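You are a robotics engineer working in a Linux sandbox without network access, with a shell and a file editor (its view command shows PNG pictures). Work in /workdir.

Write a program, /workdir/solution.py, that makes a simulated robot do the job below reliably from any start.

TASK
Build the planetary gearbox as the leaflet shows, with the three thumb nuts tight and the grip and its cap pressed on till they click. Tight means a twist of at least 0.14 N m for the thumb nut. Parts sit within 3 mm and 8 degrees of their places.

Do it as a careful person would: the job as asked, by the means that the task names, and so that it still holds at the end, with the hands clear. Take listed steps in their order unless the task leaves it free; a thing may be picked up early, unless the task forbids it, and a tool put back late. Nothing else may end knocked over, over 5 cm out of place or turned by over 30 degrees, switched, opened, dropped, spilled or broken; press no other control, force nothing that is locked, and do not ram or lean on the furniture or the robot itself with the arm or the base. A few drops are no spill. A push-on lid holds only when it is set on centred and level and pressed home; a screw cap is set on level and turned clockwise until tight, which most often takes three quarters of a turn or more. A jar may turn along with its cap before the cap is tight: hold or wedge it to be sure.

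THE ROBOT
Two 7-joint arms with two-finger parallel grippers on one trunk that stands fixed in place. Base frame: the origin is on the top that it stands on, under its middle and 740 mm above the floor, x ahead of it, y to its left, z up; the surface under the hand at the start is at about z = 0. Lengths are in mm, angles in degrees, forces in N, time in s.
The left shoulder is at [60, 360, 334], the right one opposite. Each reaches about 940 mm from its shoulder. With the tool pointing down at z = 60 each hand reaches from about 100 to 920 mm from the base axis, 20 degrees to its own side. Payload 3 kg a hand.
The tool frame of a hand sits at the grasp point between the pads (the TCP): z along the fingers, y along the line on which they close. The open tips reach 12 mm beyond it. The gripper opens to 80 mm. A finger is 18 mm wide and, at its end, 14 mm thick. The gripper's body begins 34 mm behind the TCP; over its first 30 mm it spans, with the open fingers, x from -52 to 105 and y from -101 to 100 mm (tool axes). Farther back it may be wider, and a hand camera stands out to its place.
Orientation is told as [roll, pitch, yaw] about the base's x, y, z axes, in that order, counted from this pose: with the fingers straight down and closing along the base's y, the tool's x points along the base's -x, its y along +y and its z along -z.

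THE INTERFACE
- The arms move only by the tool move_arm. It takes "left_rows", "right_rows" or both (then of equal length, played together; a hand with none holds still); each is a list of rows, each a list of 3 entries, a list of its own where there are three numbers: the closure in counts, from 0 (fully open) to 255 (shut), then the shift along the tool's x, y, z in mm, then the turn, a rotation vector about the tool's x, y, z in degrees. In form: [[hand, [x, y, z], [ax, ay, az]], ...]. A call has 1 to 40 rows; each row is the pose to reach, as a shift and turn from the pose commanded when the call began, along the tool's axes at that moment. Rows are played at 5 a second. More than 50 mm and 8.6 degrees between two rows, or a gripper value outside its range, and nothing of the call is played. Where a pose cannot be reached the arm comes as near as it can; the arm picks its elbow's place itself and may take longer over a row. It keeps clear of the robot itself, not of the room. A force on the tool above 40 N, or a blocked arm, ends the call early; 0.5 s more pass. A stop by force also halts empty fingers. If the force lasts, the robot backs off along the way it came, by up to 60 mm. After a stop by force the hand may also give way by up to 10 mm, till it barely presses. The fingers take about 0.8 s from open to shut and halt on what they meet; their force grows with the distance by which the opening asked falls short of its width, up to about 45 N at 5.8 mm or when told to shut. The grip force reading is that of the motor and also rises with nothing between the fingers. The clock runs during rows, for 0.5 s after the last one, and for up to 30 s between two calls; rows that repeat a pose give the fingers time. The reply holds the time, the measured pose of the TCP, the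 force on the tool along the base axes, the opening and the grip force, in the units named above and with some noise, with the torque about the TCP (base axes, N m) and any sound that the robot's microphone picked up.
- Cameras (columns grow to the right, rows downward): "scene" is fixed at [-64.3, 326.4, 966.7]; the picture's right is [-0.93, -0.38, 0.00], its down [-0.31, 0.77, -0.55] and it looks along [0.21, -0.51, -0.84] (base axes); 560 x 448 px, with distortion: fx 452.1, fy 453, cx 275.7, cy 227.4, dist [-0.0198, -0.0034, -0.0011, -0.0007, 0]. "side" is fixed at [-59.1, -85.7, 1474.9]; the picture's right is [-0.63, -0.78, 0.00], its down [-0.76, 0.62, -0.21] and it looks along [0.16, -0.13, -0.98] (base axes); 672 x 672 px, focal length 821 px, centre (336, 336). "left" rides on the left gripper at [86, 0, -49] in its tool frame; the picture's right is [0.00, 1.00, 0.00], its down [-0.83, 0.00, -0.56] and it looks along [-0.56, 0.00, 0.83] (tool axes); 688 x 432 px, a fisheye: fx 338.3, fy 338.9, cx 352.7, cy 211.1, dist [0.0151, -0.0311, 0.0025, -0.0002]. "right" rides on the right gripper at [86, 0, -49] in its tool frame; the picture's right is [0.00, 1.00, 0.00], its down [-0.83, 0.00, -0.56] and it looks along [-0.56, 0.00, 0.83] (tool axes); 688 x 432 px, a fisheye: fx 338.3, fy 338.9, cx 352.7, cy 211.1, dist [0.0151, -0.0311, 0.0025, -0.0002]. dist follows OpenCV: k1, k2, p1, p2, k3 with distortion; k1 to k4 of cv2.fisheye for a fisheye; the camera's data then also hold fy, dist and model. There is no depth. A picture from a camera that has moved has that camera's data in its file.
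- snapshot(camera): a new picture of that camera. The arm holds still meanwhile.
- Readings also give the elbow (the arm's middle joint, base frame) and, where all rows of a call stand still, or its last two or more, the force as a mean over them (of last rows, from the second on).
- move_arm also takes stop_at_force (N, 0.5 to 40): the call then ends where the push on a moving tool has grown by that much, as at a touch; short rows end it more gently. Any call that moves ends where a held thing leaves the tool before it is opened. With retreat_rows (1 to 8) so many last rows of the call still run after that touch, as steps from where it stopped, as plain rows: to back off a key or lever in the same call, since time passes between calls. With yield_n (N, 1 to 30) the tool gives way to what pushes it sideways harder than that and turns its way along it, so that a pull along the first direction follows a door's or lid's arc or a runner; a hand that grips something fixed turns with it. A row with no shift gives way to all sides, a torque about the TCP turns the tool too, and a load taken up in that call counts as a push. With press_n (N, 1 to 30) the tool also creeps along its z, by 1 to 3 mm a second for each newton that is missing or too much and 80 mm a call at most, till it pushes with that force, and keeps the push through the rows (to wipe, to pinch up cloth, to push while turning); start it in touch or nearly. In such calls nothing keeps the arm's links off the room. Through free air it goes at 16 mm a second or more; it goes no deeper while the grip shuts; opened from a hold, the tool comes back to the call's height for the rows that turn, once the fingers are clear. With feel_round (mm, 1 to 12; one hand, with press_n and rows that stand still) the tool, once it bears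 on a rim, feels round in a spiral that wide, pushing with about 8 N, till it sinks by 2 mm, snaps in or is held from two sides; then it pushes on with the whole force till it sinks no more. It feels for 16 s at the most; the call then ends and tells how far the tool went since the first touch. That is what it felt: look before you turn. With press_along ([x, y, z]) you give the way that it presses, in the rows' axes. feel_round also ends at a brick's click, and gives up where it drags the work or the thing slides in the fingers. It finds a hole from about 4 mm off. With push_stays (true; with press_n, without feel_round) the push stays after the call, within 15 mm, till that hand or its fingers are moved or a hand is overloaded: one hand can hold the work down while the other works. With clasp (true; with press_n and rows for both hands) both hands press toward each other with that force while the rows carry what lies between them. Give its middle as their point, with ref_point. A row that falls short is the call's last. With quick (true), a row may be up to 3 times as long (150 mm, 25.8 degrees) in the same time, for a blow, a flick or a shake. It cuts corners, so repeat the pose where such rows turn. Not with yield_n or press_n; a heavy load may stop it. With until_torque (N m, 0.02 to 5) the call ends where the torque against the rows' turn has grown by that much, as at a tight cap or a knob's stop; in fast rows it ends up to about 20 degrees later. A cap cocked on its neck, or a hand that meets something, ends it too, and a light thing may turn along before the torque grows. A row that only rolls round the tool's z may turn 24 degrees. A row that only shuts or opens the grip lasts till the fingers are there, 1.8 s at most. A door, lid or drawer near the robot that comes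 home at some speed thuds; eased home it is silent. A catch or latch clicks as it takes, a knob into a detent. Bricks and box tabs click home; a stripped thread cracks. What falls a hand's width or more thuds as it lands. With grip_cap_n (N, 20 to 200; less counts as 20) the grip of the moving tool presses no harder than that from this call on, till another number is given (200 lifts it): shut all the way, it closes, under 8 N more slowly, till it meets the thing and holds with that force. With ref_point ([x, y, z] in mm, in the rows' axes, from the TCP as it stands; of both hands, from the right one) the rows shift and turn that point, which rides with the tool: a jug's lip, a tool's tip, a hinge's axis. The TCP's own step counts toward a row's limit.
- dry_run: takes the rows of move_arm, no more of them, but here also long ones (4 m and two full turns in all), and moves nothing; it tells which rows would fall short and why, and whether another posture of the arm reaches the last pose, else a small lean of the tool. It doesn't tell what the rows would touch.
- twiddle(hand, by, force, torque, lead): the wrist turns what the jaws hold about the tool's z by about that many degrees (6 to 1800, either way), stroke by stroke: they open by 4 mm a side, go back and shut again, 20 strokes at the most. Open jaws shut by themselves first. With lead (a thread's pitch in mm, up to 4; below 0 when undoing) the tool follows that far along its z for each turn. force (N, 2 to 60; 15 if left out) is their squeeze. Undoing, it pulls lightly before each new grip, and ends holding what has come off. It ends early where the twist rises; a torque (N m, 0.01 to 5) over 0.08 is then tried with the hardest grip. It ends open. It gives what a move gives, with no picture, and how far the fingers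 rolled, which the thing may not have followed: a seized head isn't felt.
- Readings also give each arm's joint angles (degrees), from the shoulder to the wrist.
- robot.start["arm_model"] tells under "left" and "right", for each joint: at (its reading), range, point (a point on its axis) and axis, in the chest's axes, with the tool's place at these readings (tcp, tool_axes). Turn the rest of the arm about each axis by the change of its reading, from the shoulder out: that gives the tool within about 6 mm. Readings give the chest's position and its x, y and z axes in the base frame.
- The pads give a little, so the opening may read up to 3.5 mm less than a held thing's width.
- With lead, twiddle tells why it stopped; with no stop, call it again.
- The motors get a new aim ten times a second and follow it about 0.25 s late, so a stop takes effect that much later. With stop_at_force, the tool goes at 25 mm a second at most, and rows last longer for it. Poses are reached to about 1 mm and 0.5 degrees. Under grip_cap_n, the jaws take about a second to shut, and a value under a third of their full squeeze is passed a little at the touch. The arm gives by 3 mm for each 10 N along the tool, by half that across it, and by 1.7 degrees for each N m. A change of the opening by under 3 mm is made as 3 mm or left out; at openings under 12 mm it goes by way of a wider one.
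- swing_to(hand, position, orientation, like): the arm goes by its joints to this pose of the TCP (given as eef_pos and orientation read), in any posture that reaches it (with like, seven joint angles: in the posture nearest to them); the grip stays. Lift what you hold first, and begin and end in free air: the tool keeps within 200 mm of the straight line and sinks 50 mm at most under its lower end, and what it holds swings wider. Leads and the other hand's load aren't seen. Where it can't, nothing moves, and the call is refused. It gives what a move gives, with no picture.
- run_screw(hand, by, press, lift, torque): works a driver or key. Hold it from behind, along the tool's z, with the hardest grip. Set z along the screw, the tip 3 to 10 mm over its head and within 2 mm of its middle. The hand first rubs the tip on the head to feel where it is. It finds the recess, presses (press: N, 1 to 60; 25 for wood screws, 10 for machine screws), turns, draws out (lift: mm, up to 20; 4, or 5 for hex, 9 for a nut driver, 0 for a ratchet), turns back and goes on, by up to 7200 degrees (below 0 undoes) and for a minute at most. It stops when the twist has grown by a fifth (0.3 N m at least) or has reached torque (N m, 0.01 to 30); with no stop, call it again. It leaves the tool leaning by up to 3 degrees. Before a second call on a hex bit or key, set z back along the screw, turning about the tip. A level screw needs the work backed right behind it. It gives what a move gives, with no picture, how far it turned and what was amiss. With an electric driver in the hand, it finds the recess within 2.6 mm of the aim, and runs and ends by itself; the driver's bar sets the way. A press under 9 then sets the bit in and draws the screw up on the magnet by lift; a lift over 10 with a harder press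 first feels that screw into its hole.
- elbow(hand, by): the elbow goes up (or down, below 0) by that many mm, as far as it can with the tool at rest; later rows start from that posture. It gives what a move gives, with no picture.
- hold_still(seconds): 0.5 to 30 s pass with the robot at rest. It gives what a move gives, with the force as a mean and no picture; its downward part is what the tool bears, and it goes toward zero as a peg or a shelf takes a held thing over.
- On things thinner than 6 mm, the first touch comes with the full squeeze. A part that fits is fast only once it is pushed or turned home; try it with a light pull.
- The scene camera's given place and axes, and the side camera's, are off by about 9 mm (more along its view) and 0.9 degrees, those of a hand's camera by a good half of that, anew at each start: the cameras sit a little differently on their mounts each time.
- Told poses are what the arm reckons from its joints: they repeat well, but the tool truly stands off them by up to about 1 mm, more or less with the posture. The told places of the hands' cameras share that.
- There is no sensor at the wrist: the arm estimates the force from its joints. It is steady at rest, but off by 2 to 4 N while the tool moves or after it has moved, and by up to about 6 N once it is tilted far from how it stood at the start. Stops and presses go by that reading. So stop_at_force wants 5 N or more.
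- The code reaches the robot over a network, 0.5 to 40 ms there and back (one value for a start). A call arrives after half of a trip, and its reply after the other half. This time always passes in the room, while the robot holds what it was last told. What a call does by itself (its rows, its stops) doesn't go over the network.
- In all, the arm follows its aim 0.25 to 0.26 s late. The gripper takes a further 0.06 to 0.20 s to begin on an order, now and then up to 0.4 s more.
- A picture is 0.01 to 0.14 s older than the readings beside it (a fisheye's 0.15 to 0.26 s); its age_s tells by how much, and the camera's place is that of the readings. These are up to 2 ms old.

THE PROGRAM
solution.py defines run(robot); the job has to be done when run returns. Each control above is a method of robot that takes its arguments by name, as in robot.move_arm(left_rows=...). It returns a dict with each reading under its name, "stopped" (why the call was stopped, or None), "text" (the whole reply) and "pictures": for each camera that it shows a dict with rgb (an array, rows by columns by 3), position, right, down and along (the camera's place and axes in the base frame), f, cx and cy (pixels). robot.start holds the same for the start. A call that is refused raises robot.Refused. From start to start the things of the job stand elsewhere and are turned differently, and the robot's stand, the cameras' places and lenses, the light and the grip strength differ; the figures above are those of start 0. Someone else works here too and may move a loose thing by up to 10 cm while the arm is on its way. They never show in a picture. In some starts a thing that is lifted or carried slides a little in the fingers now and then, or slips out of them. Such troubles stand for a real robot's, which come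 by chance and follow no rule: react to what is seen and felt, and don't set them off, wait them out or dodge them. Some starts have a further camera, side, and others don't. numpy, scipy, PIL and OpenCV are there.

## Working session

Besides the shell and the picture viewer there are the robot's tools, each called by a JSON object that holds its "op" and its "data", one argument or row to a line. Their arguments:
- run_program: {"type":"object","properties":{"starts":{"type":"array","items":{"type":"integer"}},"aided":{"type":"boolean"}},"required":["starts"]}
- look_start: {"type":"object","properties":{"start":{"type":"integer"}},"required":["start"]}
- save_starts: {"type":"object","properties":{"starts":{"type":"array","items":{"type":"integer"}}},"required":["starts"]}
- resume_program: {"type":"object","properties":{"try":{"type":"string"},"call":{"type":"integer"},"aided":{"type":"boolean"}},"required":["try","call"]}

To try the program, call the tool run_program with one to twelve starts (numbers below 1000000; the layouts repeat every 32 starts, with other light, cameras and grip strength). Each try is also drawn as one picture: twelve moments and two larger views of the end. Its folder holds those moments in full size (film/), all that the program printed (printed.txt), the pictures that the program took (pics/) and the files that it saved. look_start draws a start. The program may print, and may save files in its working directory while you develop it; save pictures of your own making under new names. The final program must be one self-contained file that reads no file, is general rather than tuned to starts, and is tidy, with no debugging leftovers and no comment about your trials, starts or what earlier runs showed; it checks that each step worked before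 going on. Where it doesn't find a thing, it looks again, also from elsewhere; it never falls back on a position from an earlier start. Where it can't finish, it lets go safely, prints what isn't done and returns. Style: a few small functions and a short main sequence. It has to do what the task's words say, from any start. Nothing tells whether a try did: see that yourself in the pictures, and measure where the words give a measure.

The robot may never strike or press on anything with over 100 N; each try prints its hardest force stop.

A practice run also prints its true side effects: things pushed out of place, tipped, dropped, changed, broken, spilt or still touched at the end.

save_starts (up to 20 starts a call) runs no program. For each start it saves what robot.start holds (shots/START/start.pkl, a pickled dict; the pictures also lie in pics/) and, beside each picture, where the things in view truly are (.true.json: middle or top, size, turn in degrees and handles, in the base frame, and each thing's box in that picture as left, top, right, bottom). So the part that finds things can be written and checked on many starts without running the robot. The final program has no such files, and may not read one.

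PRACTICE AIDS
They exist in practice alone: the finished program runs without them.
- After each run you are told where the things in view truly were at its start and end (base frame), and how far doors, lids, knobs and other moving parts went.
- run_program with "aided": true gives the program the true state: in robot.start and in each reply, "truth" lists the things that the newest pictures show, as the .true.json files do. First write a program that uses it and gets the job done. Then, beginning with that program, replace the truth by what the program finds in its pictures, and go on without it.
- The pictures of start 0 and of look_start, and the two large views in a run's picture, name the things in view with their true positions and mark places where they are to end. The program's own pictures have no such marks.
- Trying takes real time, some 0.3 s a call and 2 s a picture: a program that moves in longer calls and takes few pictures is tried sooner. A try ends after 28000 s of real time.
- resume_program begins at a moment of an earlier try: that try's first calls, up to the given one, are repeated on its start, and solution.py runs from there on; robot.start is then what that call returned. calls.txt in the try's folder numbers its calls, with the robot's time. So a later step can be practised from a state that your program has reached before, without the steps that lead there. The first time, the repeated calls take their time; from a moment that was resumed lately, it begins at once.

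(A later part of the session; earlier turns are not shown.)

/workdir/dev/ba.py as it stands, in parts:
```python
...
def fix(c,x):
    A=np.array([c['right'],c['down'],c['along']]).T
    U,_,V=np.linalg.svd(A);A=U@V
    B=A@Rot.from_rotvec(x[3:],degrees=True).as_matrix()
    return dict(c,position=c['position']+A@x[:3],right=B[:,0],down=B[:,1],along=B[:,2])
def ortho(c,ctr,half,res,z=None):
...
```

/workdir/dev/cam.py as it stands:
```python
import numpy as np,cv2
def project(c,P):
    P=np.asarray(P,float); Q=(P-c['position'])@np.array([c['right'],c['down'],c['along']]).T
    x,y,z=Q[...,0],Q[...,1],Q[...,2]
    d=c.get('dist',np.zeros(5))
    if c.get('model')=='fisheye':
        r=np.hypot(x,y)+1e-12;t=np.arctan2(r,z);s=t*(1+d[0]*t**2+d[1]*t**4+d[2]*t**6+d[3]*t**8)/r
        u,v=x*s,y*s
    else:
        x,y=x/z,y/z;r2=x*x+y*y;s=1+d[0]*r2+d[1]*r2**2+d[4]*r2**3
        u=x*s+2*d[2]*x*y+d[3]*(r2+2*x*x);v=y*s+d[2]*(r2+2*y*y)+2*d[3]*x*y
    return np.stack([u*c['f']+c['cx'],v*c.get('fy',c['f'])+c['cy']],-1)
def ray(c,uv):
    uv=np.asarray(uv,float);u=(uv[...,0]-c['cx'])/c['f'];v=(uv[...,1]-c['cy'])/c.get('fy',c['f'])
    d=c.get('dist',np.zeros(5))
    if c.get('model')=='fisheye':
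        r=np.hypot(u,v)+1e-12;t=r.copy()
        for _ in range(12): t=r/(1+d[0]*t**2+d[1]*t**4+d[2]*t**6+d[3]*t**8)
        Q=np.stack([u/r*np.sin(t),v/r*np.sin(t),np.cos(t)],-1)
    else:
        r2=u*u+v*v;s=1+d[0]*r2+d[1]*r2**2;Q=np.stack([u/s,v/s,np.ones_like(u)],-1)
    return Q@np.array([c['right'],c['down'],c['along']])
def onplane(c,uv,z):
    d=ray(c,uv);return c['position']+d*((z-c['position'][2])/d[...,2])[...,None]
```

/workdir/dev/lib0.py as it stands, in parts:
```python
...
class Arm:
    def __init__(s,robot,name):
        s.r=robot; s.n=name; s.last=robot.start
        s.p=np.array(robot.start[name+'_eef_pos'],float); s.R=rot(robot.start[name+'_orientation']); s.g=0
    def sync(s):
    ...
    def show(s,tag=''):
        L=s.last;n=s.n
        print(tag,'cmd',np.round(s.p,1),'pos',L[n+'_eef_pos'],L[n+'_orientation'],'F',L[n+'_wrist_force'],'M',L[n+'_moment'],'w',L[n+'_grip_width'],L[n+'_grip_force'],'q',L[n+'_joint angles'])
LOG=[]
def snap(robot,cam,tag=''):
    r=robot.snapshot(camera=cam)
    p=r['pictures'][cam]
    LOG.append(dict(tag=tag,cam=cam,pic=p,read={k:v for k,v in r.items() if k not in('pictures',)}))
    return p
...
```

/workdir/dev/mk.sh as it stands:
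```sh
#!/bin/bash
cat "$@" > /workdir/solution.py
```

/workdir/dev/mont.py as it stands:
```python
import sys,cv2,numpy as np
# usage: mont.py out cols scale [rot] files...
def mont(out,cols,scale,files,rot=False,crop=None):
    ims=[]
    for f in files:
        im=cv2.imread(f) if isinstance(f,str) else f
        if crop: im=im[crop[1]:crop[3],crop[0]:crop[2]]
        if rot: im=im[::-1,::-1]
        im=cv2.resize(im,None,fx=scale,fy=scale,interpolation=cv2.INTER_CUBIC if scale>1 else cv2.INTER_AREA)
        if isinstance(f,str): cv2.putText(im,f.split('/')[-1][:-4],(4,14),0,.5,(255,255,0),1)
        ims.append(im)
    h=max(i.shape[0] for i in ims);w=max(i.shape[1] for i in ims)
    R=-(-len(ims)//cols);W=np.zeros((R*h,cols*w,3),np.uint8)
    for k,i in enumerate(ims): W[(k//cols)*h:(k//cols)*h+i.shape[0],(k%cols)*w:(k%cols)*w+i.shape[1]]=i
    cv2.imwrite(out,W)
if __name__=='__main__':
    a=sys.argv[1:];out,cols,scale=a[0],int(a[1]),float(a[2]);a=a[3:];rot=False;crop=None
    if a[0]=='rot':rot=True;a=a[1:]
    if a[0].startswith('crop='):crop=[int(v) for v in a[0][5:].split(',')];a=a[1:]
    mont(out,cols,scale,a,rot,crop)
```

View /tmp/a.png

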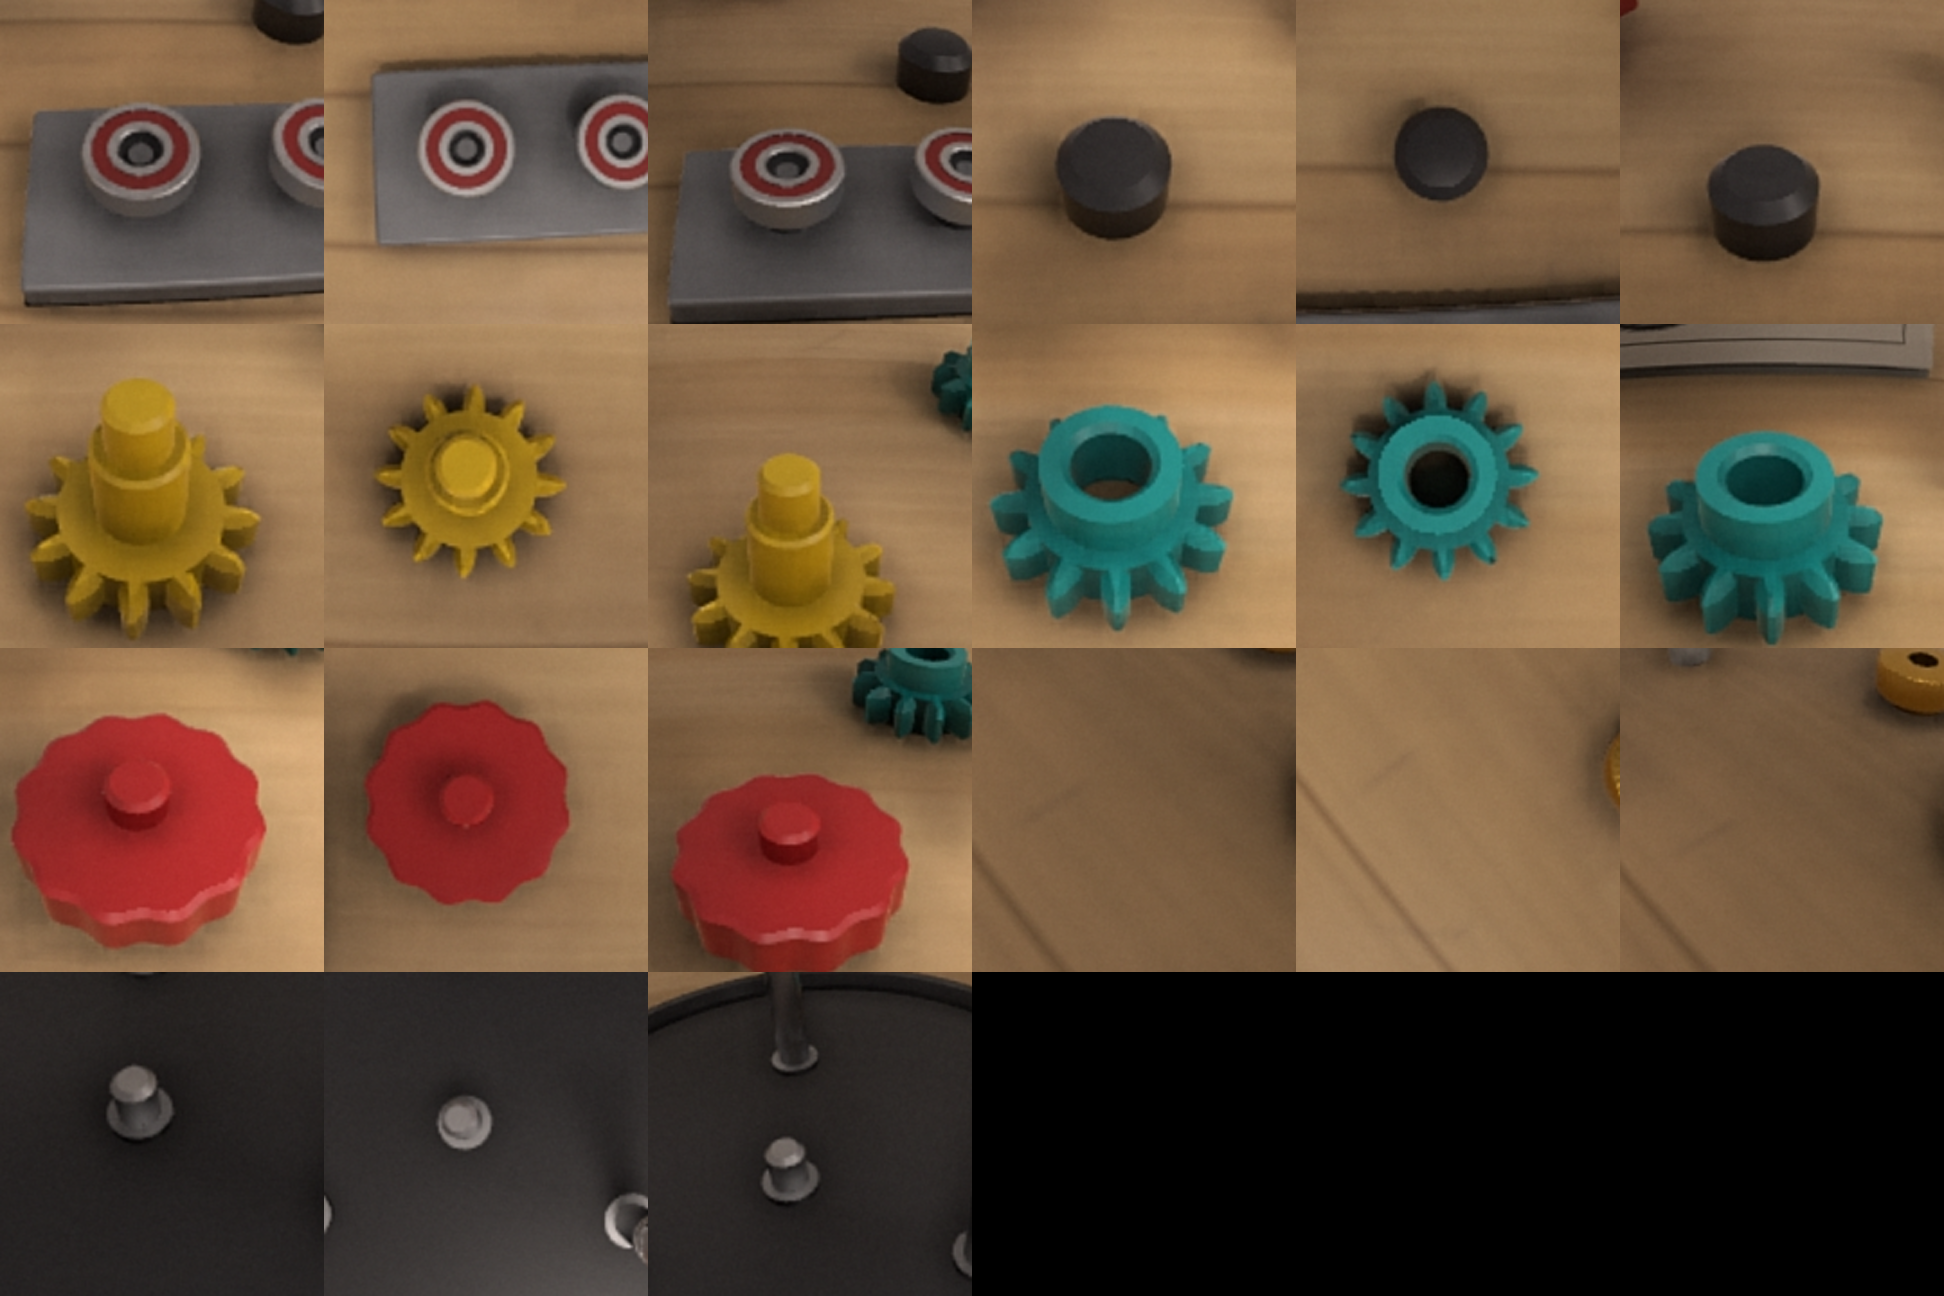

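View /tmp/b.png

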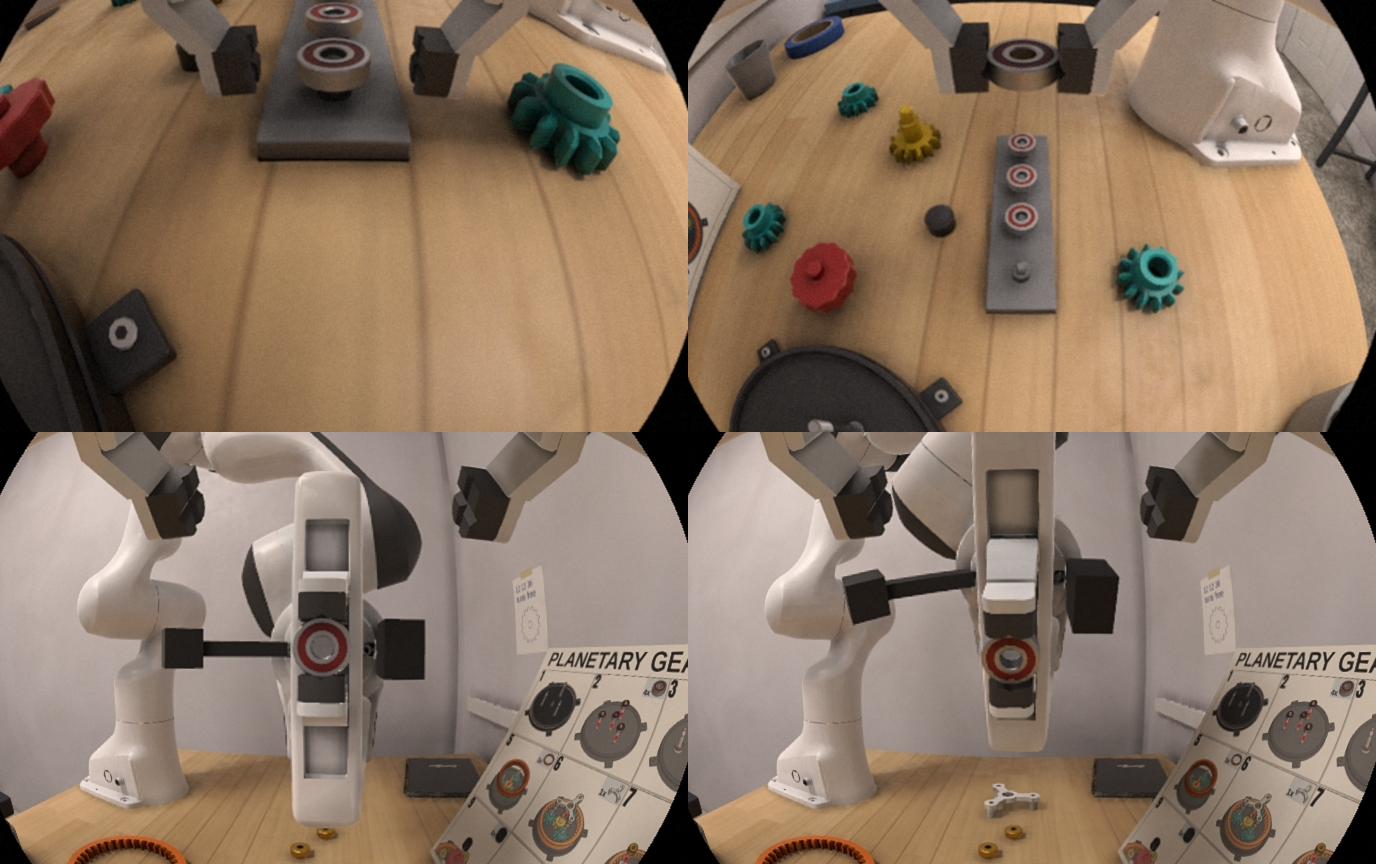

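```bash
cd /workdir/dev
python3 - <<'E'
import pickle,numpy as np,re
from scipy.spatial.transform import Rotation as Rot
from cam import *
np.set_printoptions(suppress=True,precision=2,linewidth=160)
st=pickle.load(open('../shots/23/start.pkl','rb'))
def fk(m,q):
    T=np.eye(4)
    for p,a,d in zip(m['point'],m['axis'],np.array(q)-m['at']):
        a=np.array(a)/np.linalg.norm(a);R=Rot.from_rotvec(a*d,degrees=True).as_matrix();M=np.eye(4);M[:3,:3]=R;M[:3,3]=p-R@p;T=T@M
    return T[:3,:3]@m['tcp']+T[:3,3]+[0,0,334]
n=0;E=[]
for l in open('../runs/004_start23/printed.txt'):
    m=re.search(r'pos (\[.*?\]).* q (\[.*\])',l)
    if m:
        arm='right' if n<22 else 'left';n+=1
        E.append(fk(st['arm_model'][arm],eval(m[2]))-eval(m[1]))
print(np.abs(E).max(0))
# ortho maps of the room from fixed cameras
import cv2
ims=[]
for s in (0,4,13,16):
    st=pickle.load(open(f'../shots/{s}/start.pkl','rb'))
    X,Y=np.meshgrid(np.arange(1000,-300,-3.),np.arange(1100,-1100,-3.),indexing='ij')
    o=[]
    for c in ('left','right'):
        c=st['pictures'][c];uv=project(c,np.stack([X,Y,0*X],-1)).astype('f4')
        o.append(cv2.remap(c['rgb'],uv[...,0],uv[...,1],cv2.INTER_LINEAR))
    mid=(st['left_eef_pos'][1]+st['right_eef_pos'][1])/2
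    im=np.where((Y>mid)[...,None],o[0],o[1])[...,::-1].copy()
    for v in range(-1000,1001,200):
        cv2.line(im,((1100-v)//3,0),((1100-v)//3,440),(0,255,0));cv2.putText(im,str(v),((1100-v)//3,425),0,.35,(0,255,0))
        cv2.line(im,(0,(1000-v)//3),(740,(1000-v)//3),(0,255,0));cv2.putText(im,str(v),(0,(1000-v)//3),0,.35,(0,255,0))
    ims.append(im)
from mont import mont
mont('/tmp/a.png',2,1.0,ims)
E
```

```text
[0.76 0.83 0.53]
```

View /tmp/a.png

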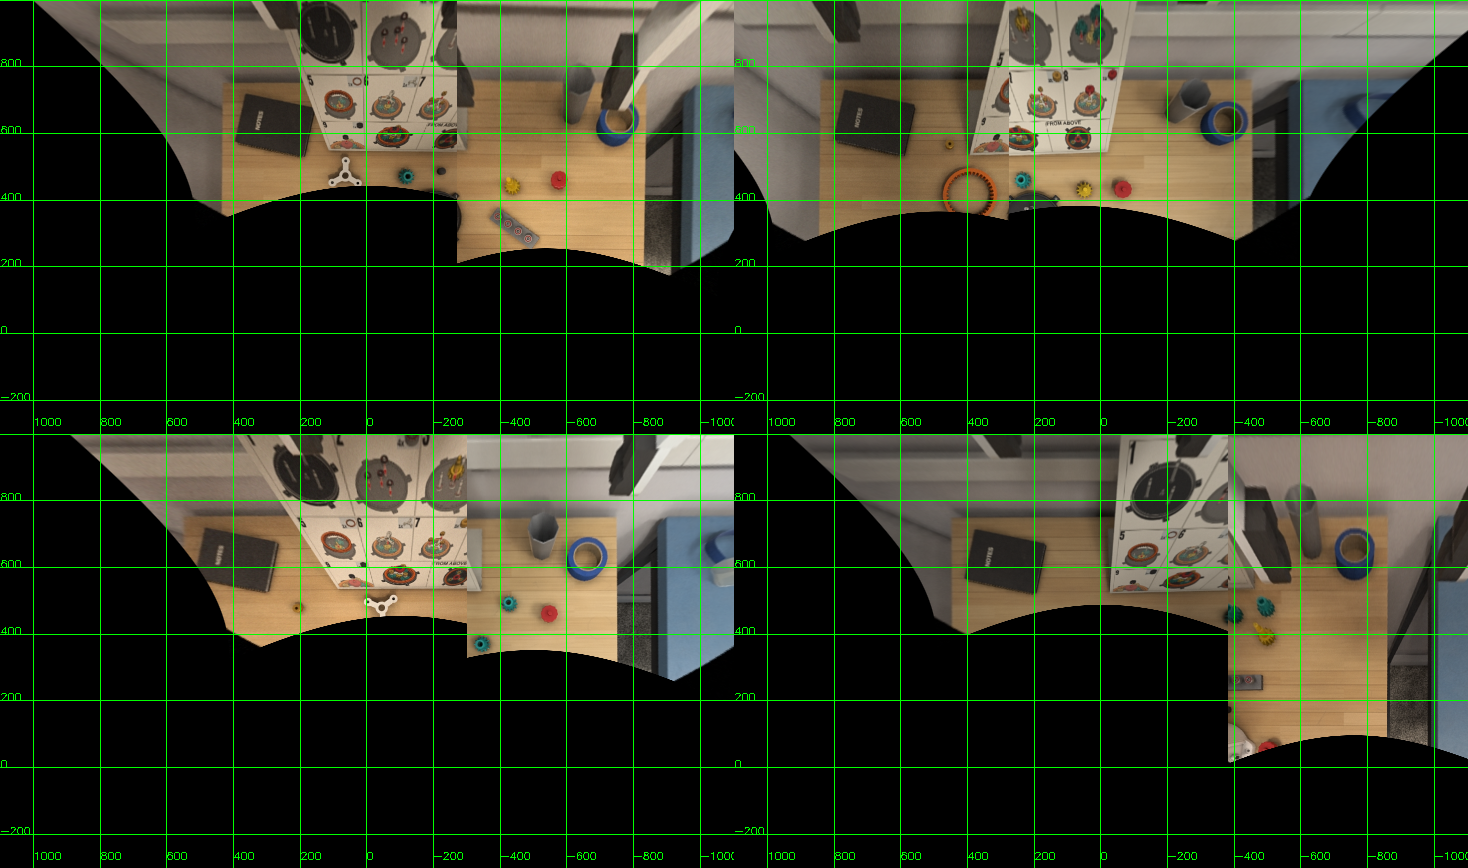

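```bash
cd /workdir/dev; cat > prof.py <<'E'
from ba import *
def profile(c,axis,z0,z1,R,res=.12,grid=5):
    d=np.array(axis[:2])-c['position'][:2];d/=np.linalg.norm(d);s=np.array([d[1],-d[0],0])
    Z,S=np.meshgrid(np.arange(z1,z0,-res),np.arange(-R,R,res),indexing='ij')
    P=np.array([axis[0],axis[1],0])+S[...,None]*s+Z[...,None]*np.array([0,0,1])
    uv=project(c,P).astype('f4');im=cv2.remap(c['rgb'],uv[...,0],uv[...,1],cv2.INTER_CUBIC)[...,::-1].copy()
    im=(255*(im/255.)**.7).astype('u1')
    for z in range(int(np.ceil(z0/grid))*grid,int(z1),grid):
        y=int((z1-z)/res);cv2.line(im,(0,y),(12,y),(0,255,0));cv2.putText(im,str(z),(14,y+4),0,.4,(0,255,0))
        for r in range(-int(R)//grid*grid,int(R)+1,grid): cv2.circle(im,(int((r+R)/res),y),1,(0,255,0) if r else (255,255,255),-1)
    return im
E
python3 - <<'E'
from prof import *
from mont import mont
L=pickle.load(open('../runs/005_start23/log.pkl','rb'))
st=pickle.load(open('../shots/23/start.pkl','rb'))
a=st['pictures']['side'];b=L[47]['pic']
d1=ray(a,[408,200]);d2=ray(b,[687-447,431-128])
t=np.linalg.solve(np.array([d1[:2],-d2[:2]]).T,b['position'][:2]-a['position'][:2]);print('corner',a['position']+t[0]*d1)
x,pts,_=pickle.load(open('cal23_right.pkl','rb'))
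C=[fix(l['pic'],x) for l in L]
def axis(i,j,z,ch):
    pass
ims=[profile(C[8],(293.3,-188),-12,32,17),profile(C[14],(334.3,-269),-12,60,26,.15),profile(C[20],(459.3,-170),-14,42,26),profile(C[26],(363.3,-128),-10,52,26),profile(C[38],(340.3,.5),0,45,14),profile(C[38],(382.3,.5),0,75,14,.15)]
H=max(i.shape[0] for i in ims);cv2.imwrite('/tmp/a.png',np.hstack([np.pad(i,((0,H-i.shape[0]),(0,4),(0,0))) for i in ims]))
E
```

```text
corner [ 807.346 1000.506  363.733]
```

View /tmp/a.png

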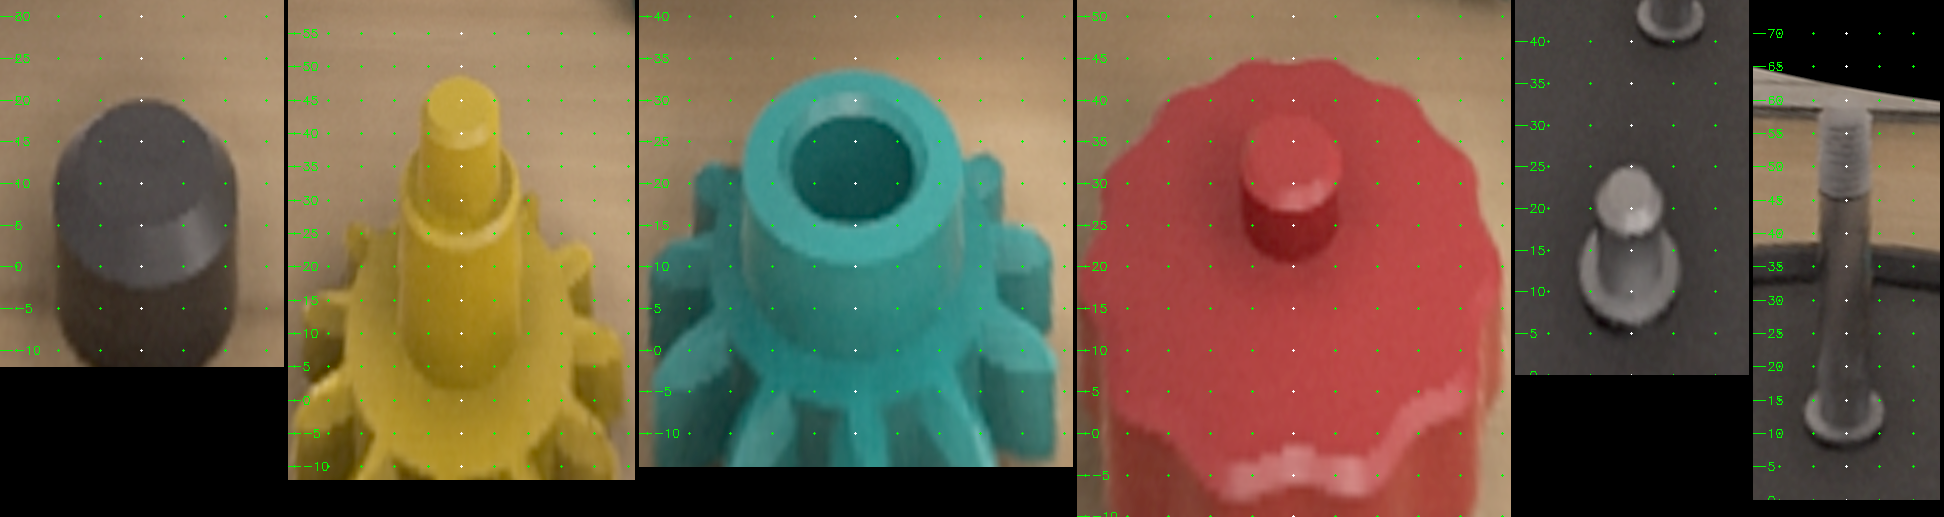

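```bash
cd /workdir/dev
python3 - <<'E'
import pickle,numpy as np,cv2
from cam import *
from mont import mont
np.set_printoptions(suppress=True,precision=0)
ims=[]
for s,cam,cx,cy in((23,'side',170,350),(4,'side',150,330),(14,'side',130,300),(2,'side',470,460)):
    c=pickle.load(open(f'../shots/{s}/start.pkl','rb'))['pictures'][cam]
    im=cv2.resize(c['rgb'][...,::-1],None,fx=2,fy=2,interpolation=cv2.INTER_CUBIC)
    def line(a,b,col):
        uv=(project(c,np.array([a,b],float))*2+.5).astype(int);cv2.line(im,tuple(uv[0]),tuple(uv[1]),col,1)
    for x in range(-100,101,50): line([x,0,0],[x,0,300],(0,255,0) if x else (0,0,255))
    for z in range(0,301,50): line([-100,0,z],[100,0,z],(0,255,0))
    x0=max(0,cx*2-240);y0=max(0,cy*2-330);ims.append(im[y0:y0+560,x0:x0+480].copy())
mont('/tmp/a.png',4,1.0,ims)
E
```

```text
(no output)
```

View /tmp/a.png

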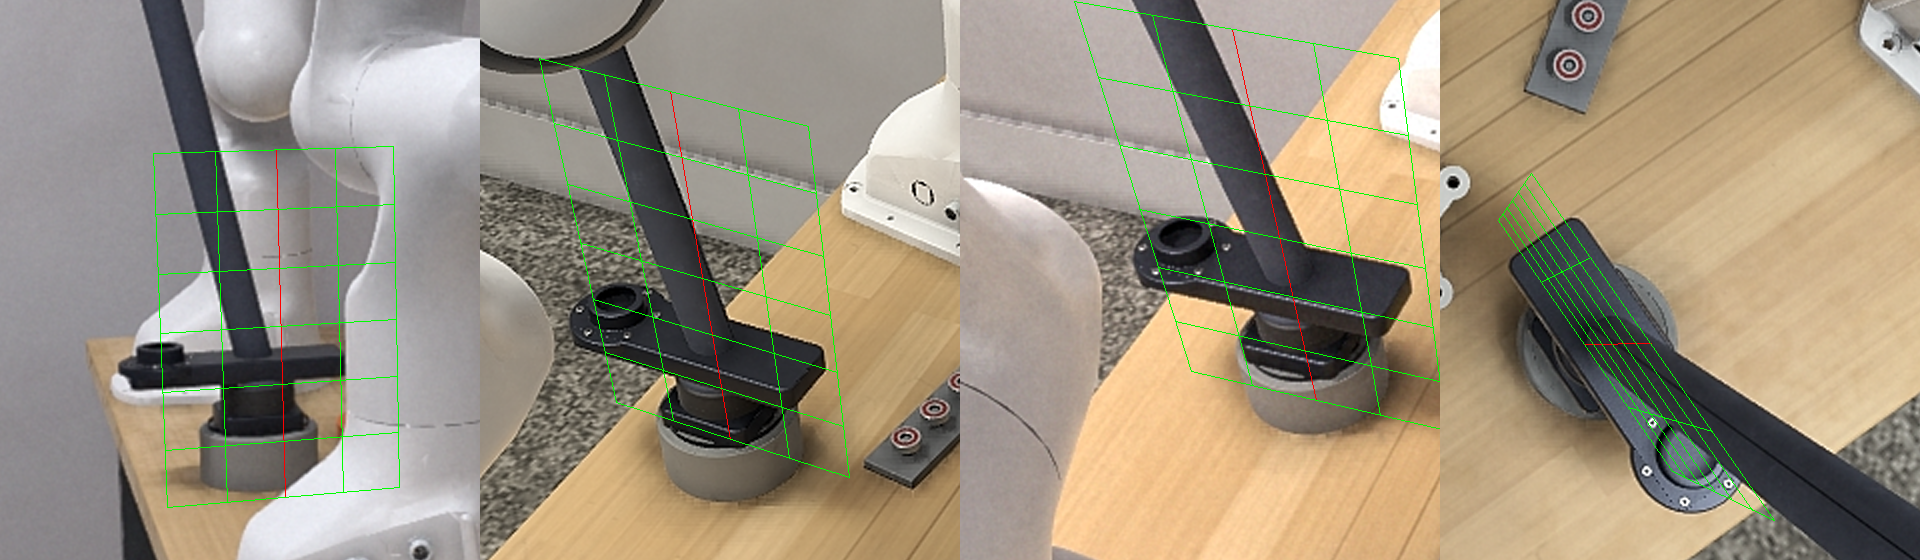

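```bash
cd /workdir/dev; python3 - <<'E'
import pickle,numpy as np
from scipy.spatial.transform import Rotation as Rot
np.set_printoptions(suppress=True,precision=4)
for n in('left','right'):
  A=[]
  for s in range(32):
    st=pickle.load(open(f'../shots/{s}/start.pkl','rb'));p=st['pictures'][n];R=np.array(st['arm_model'][n]['tool_axes']).T
    A.append(np.r_[R.T@(p['position']-st[n+'_eef_pos']),R.T@p['right'],R.T@p['along'],p['cx'],p['cy'],p['fy'],p['dist']])
  print(np.mean(A,0),np.std(A,0))
E
cat > s1_basics.py <<'E'
"""Builds the planetary gearbox of the leaflet with two arms and their hand cameras.

Lengths are in mm and angles in degrees; a pose is a 4 x 4 matrix in the base frame.
"""
import cv2
import numpy as np
from scipy import ndimage
from scipy.optimize import least_squares
from scipy.spatial.transform import Rotation

UP = np.array([0.0, 0.0, 1.0])


class Trouble(Exception):
    """A step did not work out; it may be tried again."""


def frame(position=(0, 0, 0), rotvec=(0, 0, 0)):
    result = np.eye(4)
    result[:3, :3] = Rotation.from_rotvec(rotvec, degrees=True).as_matrix()
    result[:3, 3] = position
    return result


def tool_pose(position, yaw=0.0, pitch=0.0, roll=0.0):
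    """The tool's pose for an orientation as the robot tells it."""
    result = frame(position)
    result[:3, :3] = Rotation.from_euler("xyz", [roll, pitch, yaw], degrees=True).as_matrix() * [-1, 1, -1]
    return result


def carry(pose, points):
    return np.asarray(points, float) @ pose[:3, :3].T + pose[:3, 3]


def polar(radius, angle, height=0.0):
    radius, angle, height = np.broadcast_arrays(radius, np.radians(angle), height)
    return np.stack([radius * np.cos(angle), radius * np.sin(angle), height], -1)


def bearing_of(vector):
    return np.degrees(np.arctan2(vector[..., 1], vector[..., 0]))


def wrap(angle, period=360.0):
    return (angle + period / 2) % period - period / 2


def length(vectors):
    return np.linalg.norm(vectors, axis=-1)


E
cat > s2_room.py <<'E'
# ---------------------------------------------------------------- what the arms must keep clear of

def chain(start, end, radius, count):
    """Balls (x, y, z, radius) in a row."""
    return np.c_[np.linspace(start, end, count), np.full(count, radius)]


def ball_gaps(balls, others):
    """For each ball, the gap to the nearest of the others."""
    squares = (balls[..., :3] ** 2).sum(-1)[..., None] + (others[:, :3] ** 2).sum(-1) \
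        - 2 * balls[..., :3] @ others[:, :3].T
    return (np.sqrt(np.maximum(squares, 0)) - others[:, 3]).min(-1) - balls[..., 3]


def drum_gaps(balls, drums):
    """For each ball, the gap to the nearest of some upright drums (x, y, radius, height)."""
    beside = length(balls[..., None, :2] - drums[:, :2]) - drums[:, 2]
    above = balls[..., None, 2] - drums[:, 3]
    outside = np.hypot(np.maximum(beside, 0), np.maximum(above, 0))
    return (outside + np.minimum(np.maximum(beside, above), 0)).min(-1) - balls[..., 3]


MAST = np.vstack([chain((-95, 0, 111), (52, 0, 111), 25, 8), chain((0, 0, 70), (-170, 0, 1000), 24, 36)])
MAST_FOOT = np.array([[-3, 0, 51, 53], [-3, 0, 40, 100]], float)
LEAFLET_SLOPE = np.array([-0.81, 0.0, 0.587])
LEAFLET_HEIGHT = 265


class Room:
    """The walls, the clutter along the table's far edge, the leaflet and what stands on the table."""

    def __init__(self):
        self.leaflet = (430.0, -600.0, 600.0)
        self.drums = np.array([[0, 0, 0, 0]], float)

    def gaps(self, balls):
        x, y, z, radius = np.moveaxis(balls, -1, 0)
        foot, right, left = self.leaflet
        leaflet = np.maximum.reduce([LEAFLET_SLOPE[0] * (x - foot) + LEAFLET_SLOPE[2] * z,
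                                     z - LEAFLET_HEIGHT, right - y, y - left])
        clutter = np.maximum(610 - x, z - 75)
        nearest = np.minimum.reduce([z, 790 - x, 780 - y, leaflet, clutter]) - radius
        return np.minimum(nearest, drum_gaps(balls, self.drums))


E
cat > s3_arm.py <<'E'
# ---------------------------------------------------------------- one arm

HAND = np.vstack([chain((0, -77, -59), (0, 77, -59), 25, 7), chain((0, -75, -78), (0, 75, -78), 27, 5),
                  chain((-36, -8, -52), (-36, 8, -52), 18, 2), chain((-36, 0, -80), (0, 0, -115), 22, 2),
                  chain((40, 0, -85), (72, 0, -62), 10, 3), chain((91, 0, -54), (91, 0, -54), 19, 1)])
PARKED = np.array([0, -25, 0, 95, 0, 110, 0], float)
EASY = np.array([0, 10, 0, 130, 0, 40, 0], float)
LIFT = 70


def fingers(opening):
    return np.vstack([chain((x, side * (opening / 2 + 7), 4), (x, side * (opening / 2 + 7), -8), 7, 2)
                      for x in (-4, 4) for side in (-1, 1)]
                     + [chain((0, side * (opening / 2 + 13), -19), (0, side * (opening / 2 + 17), -29), 11, 2)
                        for side in (-1, 1)])


class Arm:
    """Kinematics, planning and moves of one arm."""

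    def __init__(self, robot, side, room):
        self.robot, self.side, self.room = robot, side, room
        self.other = None
        self.reading = robot.start
        self.closure = 0
        self.load = np.zeros((0, 4))
        model = robot.start["arm_model"][side]
        chest = np.array(robot.start["chest position"])
        self.zero = np.array(model["at"])
        self.low, self.high = np.array(model["range"]).T
        self.points = np.array(model["point"]) + chest
        self.axes = np.array(model["axis"]) / length(np.array(model["axis"]))[:, None]
        self.tool = frame(np.array(model["tcp"]) + chest)
        self.tool[:3, :3] = Rotation.from_matrix(np.transpose(model["tool_axes"])).as_matrix()
        self.shoulder = self.points[0]
        self.body = self.link_balls()
        x, y = self.shoulder[:2]
        self.foot = np.array([[x, y, 74, 60], [x, y, 64, 140], [x, y, 57, 330], [x - 70, y, 96, 25],
                              [x - 55, y, 80, 100]])

    def link_balls(self):
        """Balls round the links in the model's posture, under the number of the joint that carries them."""
        point, axis = self.points, self.axes
        forearm = axis[4] * np.sign(axis[4] @ (point[3] - point[4]))
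        return {1: chain(point[0] - 68 * axis[1], point[0] + 68 * axis[1], 60, 3),
                2: chain(0.6 * point[0] + 0.4 * point[2], 0.15 * point[0] + 0.85 * point[2], 58, 3),
                3: chain(point[3] - 55 * axis[3], point[3] + 55 * axis[3], 57, 3),
                5: np.vstack([chain(point[4] + 300 * forearm, point[4] + 200 * forearm, 57, 3),
                              chain(point[4] + 140 * forearm + 60 * axis[5], point[4] + 75 * axis[5], 48, 4),
                              chain(point[4], point[4], 50, 1)]),
                6: chain(carry(self.tool, (0, 0, -245)), carry(self.tool, (0, 0, -135)), 47, 4)}

    # ---- kinematics

    def motions(self, postures):
        """How each link is carried away from the model's posture: an array [posture, joint, 4, 4]."""
        angles = np.radians(np.atleast_2d(postures) - self.zero)[..., None, None]
        cross = np.cross(np.eye(3), self.axes[:, None])
        turns = np.eye(3) + np.sin(angles) * cross + (1 - np.cos(angles)) * (cross @ cross)
        result = np.zeros(turns.shape[:2] + (4, 4))
        result[..., :3, :3] = turns
        result[..., :3, 3] = self.points - np.einsum("njab,jb->nja", turns, self.points)
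        result[..., 3, 3] = 1
        for joint in range(1, 7):
            result[:, joint] = result[:, joint - 1] @ result[:, joint]
        return result

    def solve(self, goals, seeds):
        """Postures near the seeds for these tool poses, and whether each gets there."""
        postures = np.array(seeds, float)
        for _ in range(30):
            motions = self.motions(postures)
            tools = motions[:, 6] @ self.tool
            turn = Rotation.from_matrix(goals[:, :3, :3] @ tools[:, :3, :3].transpose(0, 2, 1)).as_rotvec()
            miss = np.c_[goals[:, :3, 3] - tools[:, :3, 3], 200 * turn]
            axes = np.einsum("njab,jb->nja", motions[..., :3, :3], self.axes)
            points = np.einsum("njab,jb->nja", motions[..., :3, :3], self.points) + motions[..., :3, 3]
            rates = np.concatenate([np.cross(axes, tools[:, None, :3, 3] - points), 200 * axes], -1)
            rates *= np.where(self.slack(postures) < 2.01, 0.2, 1.0)[..., None]
            normal = rates.transpose(0, 2, 1) @ rates + 30 * np.eye(6)
            step = np.degrees(rates @ np.linalg.solve(normal, miss[..., None]))[..., 0]
            step *= np.minimum(1, 25 / (np.abs(step).max(1, keepdims=True) + 1e-9))
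            postures = np.clip(postures + step, self.low + 2, self.high - 2)
        return postures, length(miss) < 0.3

    def slack(self, postures):
        return np.minimum(postures - self.low, self.high - postures)

    def balls(self, postures, opening):
        """The balls of the links, then of the hand, the fingers and the load: an array [posture, ball, 4]."""
        motions = self.motions(postures)
        hand = np.vstack([HAND, fingers(opening), self.load])
        groups = {**self.body, 7: np.c_[carry(self.tool, hand[:, :3]), hand[:, 3]]}
        centres = [group[:, :3] @ motions[:, joint - 1, :3, :3].transpose(0, 2, 1) + motions[:, joint - 1, None, :3, 3]
                   for joint, group in groups.items()]
        centres = np.concatenate(centres, 1)
        radii = np.concatenate([group[:, 3] for group in groups.values()])
        return np.concatenate([centres, np.broadcast_to(radii[:, None], centres.shape[:2] + (1,))], -1)

    def clearance(self, postures, opening=80):
        """The least gap to the room and the least gap to the robot itself, for each posture."""
        balls = self.balls(postures, opening)
        upper = len(self.body[1]) + len(self.body[2]) + len(self.body[3])
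        wrist = upper + len(self.body[5]) - 3
        others = np.vstack([MAST, self.other.balls(self.other.posture, 80)[0]])
        own = length(balls[:, wrist:, None, :3] - balls[:, None, :6, :3]) - balls[:, wrist:, None, 3] - balls[:, None, :6, 3]
        feet = drum_gaps(balls[:, upper:], np.vstack([MAST_FOOT, self.foot, self.other.foot]))
        return self.room.gaps(balls).min(1), np.minimum.reduce([ball_gaps(balls, others).min(1), own.min((1, 2)), feet.min(1)])

    # ---- planning

    def seeds(self, goal):
        """Postures of several kinds that point the arm toward the goal."""
        sense = self.axes[0, 2]
        heading = bearing_of(goal[:3, 3] - self.shoulder)
        yaw = bearing_of(-goal[:3, 0])
        roll = wrap(sense * (heading - yaw) + 45) - 45
        return [[sense * heading + swivel, lean, -swivel, 130, 0, 45, roll]
                for swivel, lean in ((0, 15), (25, 25), (-25, 25), (55, 35), (-55, 35), (85, 50), (-85, 50), (70, -40), (-70, -40))]

    def options(self, goals, opening=80, lift=0, costs=0.0):
        """Ways to stand at the goals, the best first: (cost, number of the goal, posture that much above it)."""
        seeds = np.array([self.seeds(goal) for goal in goals])
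        numbers = np.repeat(np.arange(len(goals)), seeds.shape[1])
        postures, reached = self.solve(np.array(goals)[numbers], seeds.reshape(-1, 7))
        numbers, postures = numbers[reached], postures[reached]
        if not len(numbers):
            return []
        above, reached = self.solve(frame(lift * UP) @ np.array(goals)[numbers], postures)
        room, robot = np.minimum(self.clearance(postures, opening), self.clearance(above, opening))
        cost = np.broadcast_to(costs, len(goals))[numbers] + np.maximum(self.strain(postures), self.strain(above)) \
            + (np.maximum(10 - room, 0) / 4) ** 2 + (np.maximum(35 - robot, 0) / 10) ** 2
        return [(cost[k], numbers[k], above[k]) for k in np.argsort(cost) if reached[k] and room[k] > 0 and robot[k] > -6]

    def strain(self, postures):
        """Grows near the joints' limits and in twisted postures."""
        cramped = np.maximum([20, 20, 20, 14, 20, 25, 30] - self.slack(postures), 0) / 9
        return (cramped ** 2).sum(1) + ((postures - EASY) / [200, 120, 70, 400, 60, 200, 150]) ** 2 @ np.ones(7)

    def is_free(self, start, end):
        """Whether the straight way of the joints is clear; near its ends it may be as tight as they are."""
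        postures = np.linspace(start, end, int(np.abs(end - start).max() / 3) + 3)
        gaps = np.array(self.clearance(postures, self.opening))
        tips = (self.motions(postures)[:, 6] @ self.tool)[:, :3, 3]
        need = np.minimum(gaps[:, :1] - 2 + 0.1 * length(tips - tips[0]), gaps[:, -1:] - 2 + 0.1 * length(tips - tips[-1]))
        return (gaps >= np.minimum(need, [[35], [15]])).all()

    def route(self, end):
        """Postures to go through on a clear way to the given one."""
        start = self.posture
        if self.is_free(start, end):
            return [end]
        random = np.random.default_rng(0)
        for spread in np.linspace(0, 1, 120):
            raised = [posture + (PARKED - posture) * [0, 1, 1, 1, 1, 1, 0] * random.uniform(0.1, 0.3 + spread)
                      + random.normal(0, 30 * spread, 7) for posture in (start, end)]
            first, second = np.clip(raised, self.low + 5, self.high - 5)
            for way in ([(first + second) / 2, end], [first, second, end]):
                if all(self.is_free(a, b) for a, b in zip([start] + way, way)):
                    return way
        raise Trouble(f"the {self.side} arm has no clear way")

    # ---- moves

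    def sensed(self, name):
        return np.array(self.reading[f"{self.side}_{name}"], float)

    @property
    def posture(self):
        return self.sensed("joint angles")

    @property
    def opening(self):
        return float(self.sensed("grip_width"))

    @property
    def pose(self):
        return tool_pose(self.sensed("eef_pos"), *self.sensed("orientation")[::-1])

    def swing(self, end):
        """Goes to a posture through free air."""
        for stop in self.route(end):
            start = self.posture
            for posture in np.linspace(start, stop, int(np.abs(stop - start).max() / 70) + 2)[1:]:
                goal = self.motions(posture)[0, 6] @ self.tool
                angles = Rotation.from_matrix(goal[:3, :3] * [-1, 1, -1]).as_euler("xyz", degrees=True)
                try:
                    self.reading = self.robot.swing_to(hand=self.side, position=goal[:3, 3].tolist(),
                                                       orientation=angles.tolist(), like=posture.tolist())
                except self.robot.Refused as refusal:
                    raise Trouble(f"the {self.side} arm can't swing there: {refusal}")
                if self.reading["stopped"]:
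                    raise Trouble(self.reading["stopped"])

    def rows_to(self, goal, step=40.0, rest=0):
        change = np.linalg.inv(self.pose) @ goal
        shift, turn = change[:3, 3], Rotation.from_matrix(change[:3, :3]).as_rotvec(degrees=True)
        count = int(min(max(length(shift) / step, length(turn) / 8), 38 - rest)) + 1
        shares = [k / count for k in range(1, count + 1)] + [1] * rest
        return [[self.closure, (share * shift).tolist(), (share * turn).tolist()] for share in shares]

    def play(self, rows, **options):
        self.reading = self.robot.move_arm(**{f"{self.side}_rows": rows}, **options)
        return self.reading["stopped"]

    def line(self, goal, step=40.0, rest=0, **options):
        """Goes straight to a pose; returns why it stopped early, if it did."""
        return self.play(self.rows_to(goal, step, rest), **options)

    def shift(self, offset, step=40.0, rest=0, **options):
        return self.line(frame(offset) @ self.pose, step, rest, **options)

    def can_reach(self, goal):
        return "fall short" not in self.robot.dry_run(**{f"{self.side}_rows": self.rows_to(goal, 15)})["text"]

    def grip(self, opening, **options):
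        self.closure = int(round(255 * (1 - opening / 80)))
        self.play([[self.closure, [0, 0, 0], [0, 0, 0]]] * (3 if opening else 6), **options)

    def park(self):
        if np.abs(self.posture - PARKED).max() > 10:
            self.swing(PARKED)


E
cat > devlib.py <<'E'
import pickle, time
LOG=[]
def snap(arm,tag='',cam=None):
    cam=cam or arm.side
    p=arm.robot.snapshot(camera=cam)['pictures'][cam]
    LOG.append(dict(tag=tag,cam=cam,pic=p,read={k:v for k,v in arm.reading.items() if k not in('pictures','text')}))
    return p
def save(): pickle.dump(LOG,open('log.pkl','wb'))
OUT=open('out.txt','w',buffering=1)
def say(*a): print(*a,file=OUT)
def show(arm,tag=''):
    g=lambda n:arm.reading[arm.side+'_'+n]
    say(tag,'t',arm.reading['clock'],g('eef_pos'),g('orientation'),'F',g('wrist_force'),'M',g('moment'),'w',g('grip_width'),g('grip_force'),
        {k:v for k,v in arm.reading.items() if not k.startswith(('left','right','chest')) and k not in('text','pictures','clock','truth') and v is not None})
def setup(robot):
    room=Room(); L=Arm(robot,'left',room); R=Arm(robot,'right',room); L.other=R; R.other=L
    return room,L,R
def goto(A,goals,lift=0,opening=80):
    o=A.options(goals,opening,lift)
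    if not o: raise Trouble('no option')
    A.swing(o[0][2]); return goals[o[0][1]]
def aimpose(target,dist,yaw=0,pitch=0,roll=0):
    T=tool_pose((0,0,0),yaw,pitch,roll); T[:3,3]=np.array(target)-T[:3,:3]@(np.array([-.5616,0,.8274])*dist+[86,0,-49]); return T
np.set_printoptions(suppress=True,precision=2,linewidth=200)
E
cat > ovl.py <<'E'
exec(''.join(open(f).read() for f in('s1_basics.py','s2_room.py','s3_arm.py')))
import pickle,time
from cam import project
from mont import mont
class Rb:pass
ims=[]
for s,cam in((23,'side'),(4,'side'),(14,'side')):
    r=Rb();r.start=pickle.load(open(f'../shots/{s}/start.pkl','rb'));room=Room();L=Arm(r,'left',room);R=Arm(r,'right',room);L.other=R;R.other=L
    c=r.start['pictures'][cam];im=c['rgb'][...,::-1].copy()
    for b in np.vstack([L.balls(L.posture,80)[0],R.balls(R.posture,80)[0],MAST]):
        uv=project(c,b[:3]);d=(b[:3]-c['position'])@c['along']
        if d>50: cv2.circle(im,tuple(uv.astype(int)),int(b[3]*c['f']/d),(0,200,0),1)
    ims.append(im)
mont('/tmp/a.png',3,.95,ims)
room.leaflet=(530,-216,204)
t=time.time();o=R.options([tool_pose((340,0,30),y) for y in range(-180,180,15)],40,70);print(time.time()-t,len(o));print([(round(c,1),n*15-180,q.round()) for c,n,q in o[:3]])
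print(R.motions(PARKED)[0,6]@R.tool)
t=time.time();print(R.route(o[0][2]),time.time()-t)
E
python3 ovl.py
```

```text
[ 85.9735   0.0463 -49.1647  -0.0002   1.      -0.0001  -0.5623  -0.
   0.8269 352.7    211.1    338.9      0.0151  -0.0311   0.0025  -0.0002] [0.4474 0.494  0.1463 0.0008 0.     0.0008 0.0006 0.0007 0.0004 0.
 0.     0.     0.     0.     0.     0.    ]
[ 86.0267   0.0144 -48.643   -0.0002   1.      -0.0001  -0.5623  -0.
   0.8269 352.7    211.1    338.9      0.0151  -0.0311   0.0025  -0.0002] [0.2508 0.2673 0.1481 0.0008 0.     0.0007 0.0006 0.0007 0.0004 0.
 0.     0.     0.     0.     0.     0.    ]
0.13999462127685547 208
[(np.float64(0.1), np.int64(45), array([ 52.,  11.,   0., 146.,  -0.,  23.,   7.])), (np.float64(0.1), np.int64(60), array([ 52.,  11.,   0., 146.,  -0.,  23.,  -8.])), (np.float64(0.1), np.int64(30), array([ 52.,  11.,   0., 146.,  -0.,  23.,  22.]))]
[[-1.00000000e+00 -2.29559574e-05  1.32192717e-05  4.22147065e+02]
 [-2.29554201e-05  9.99999999e-01  4.06413971e-05 -3.60064787e+02]
 [-1.32202046e-05  4.06410937e-05 -9.99999999e-01  6.57140345e+02]
 [ 0.00000000e+00  0.00000000e+00  0.00000000e+00  1.00000000e+00]]
[array([ 5.21640796e+01,  1.11158640e+01,  4.39876212e-04,  1.45894542e+02,
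       -2.04806381e-03,  2.29903510e+01,  7.16507878e+00])] 0.0024077892303466797
```

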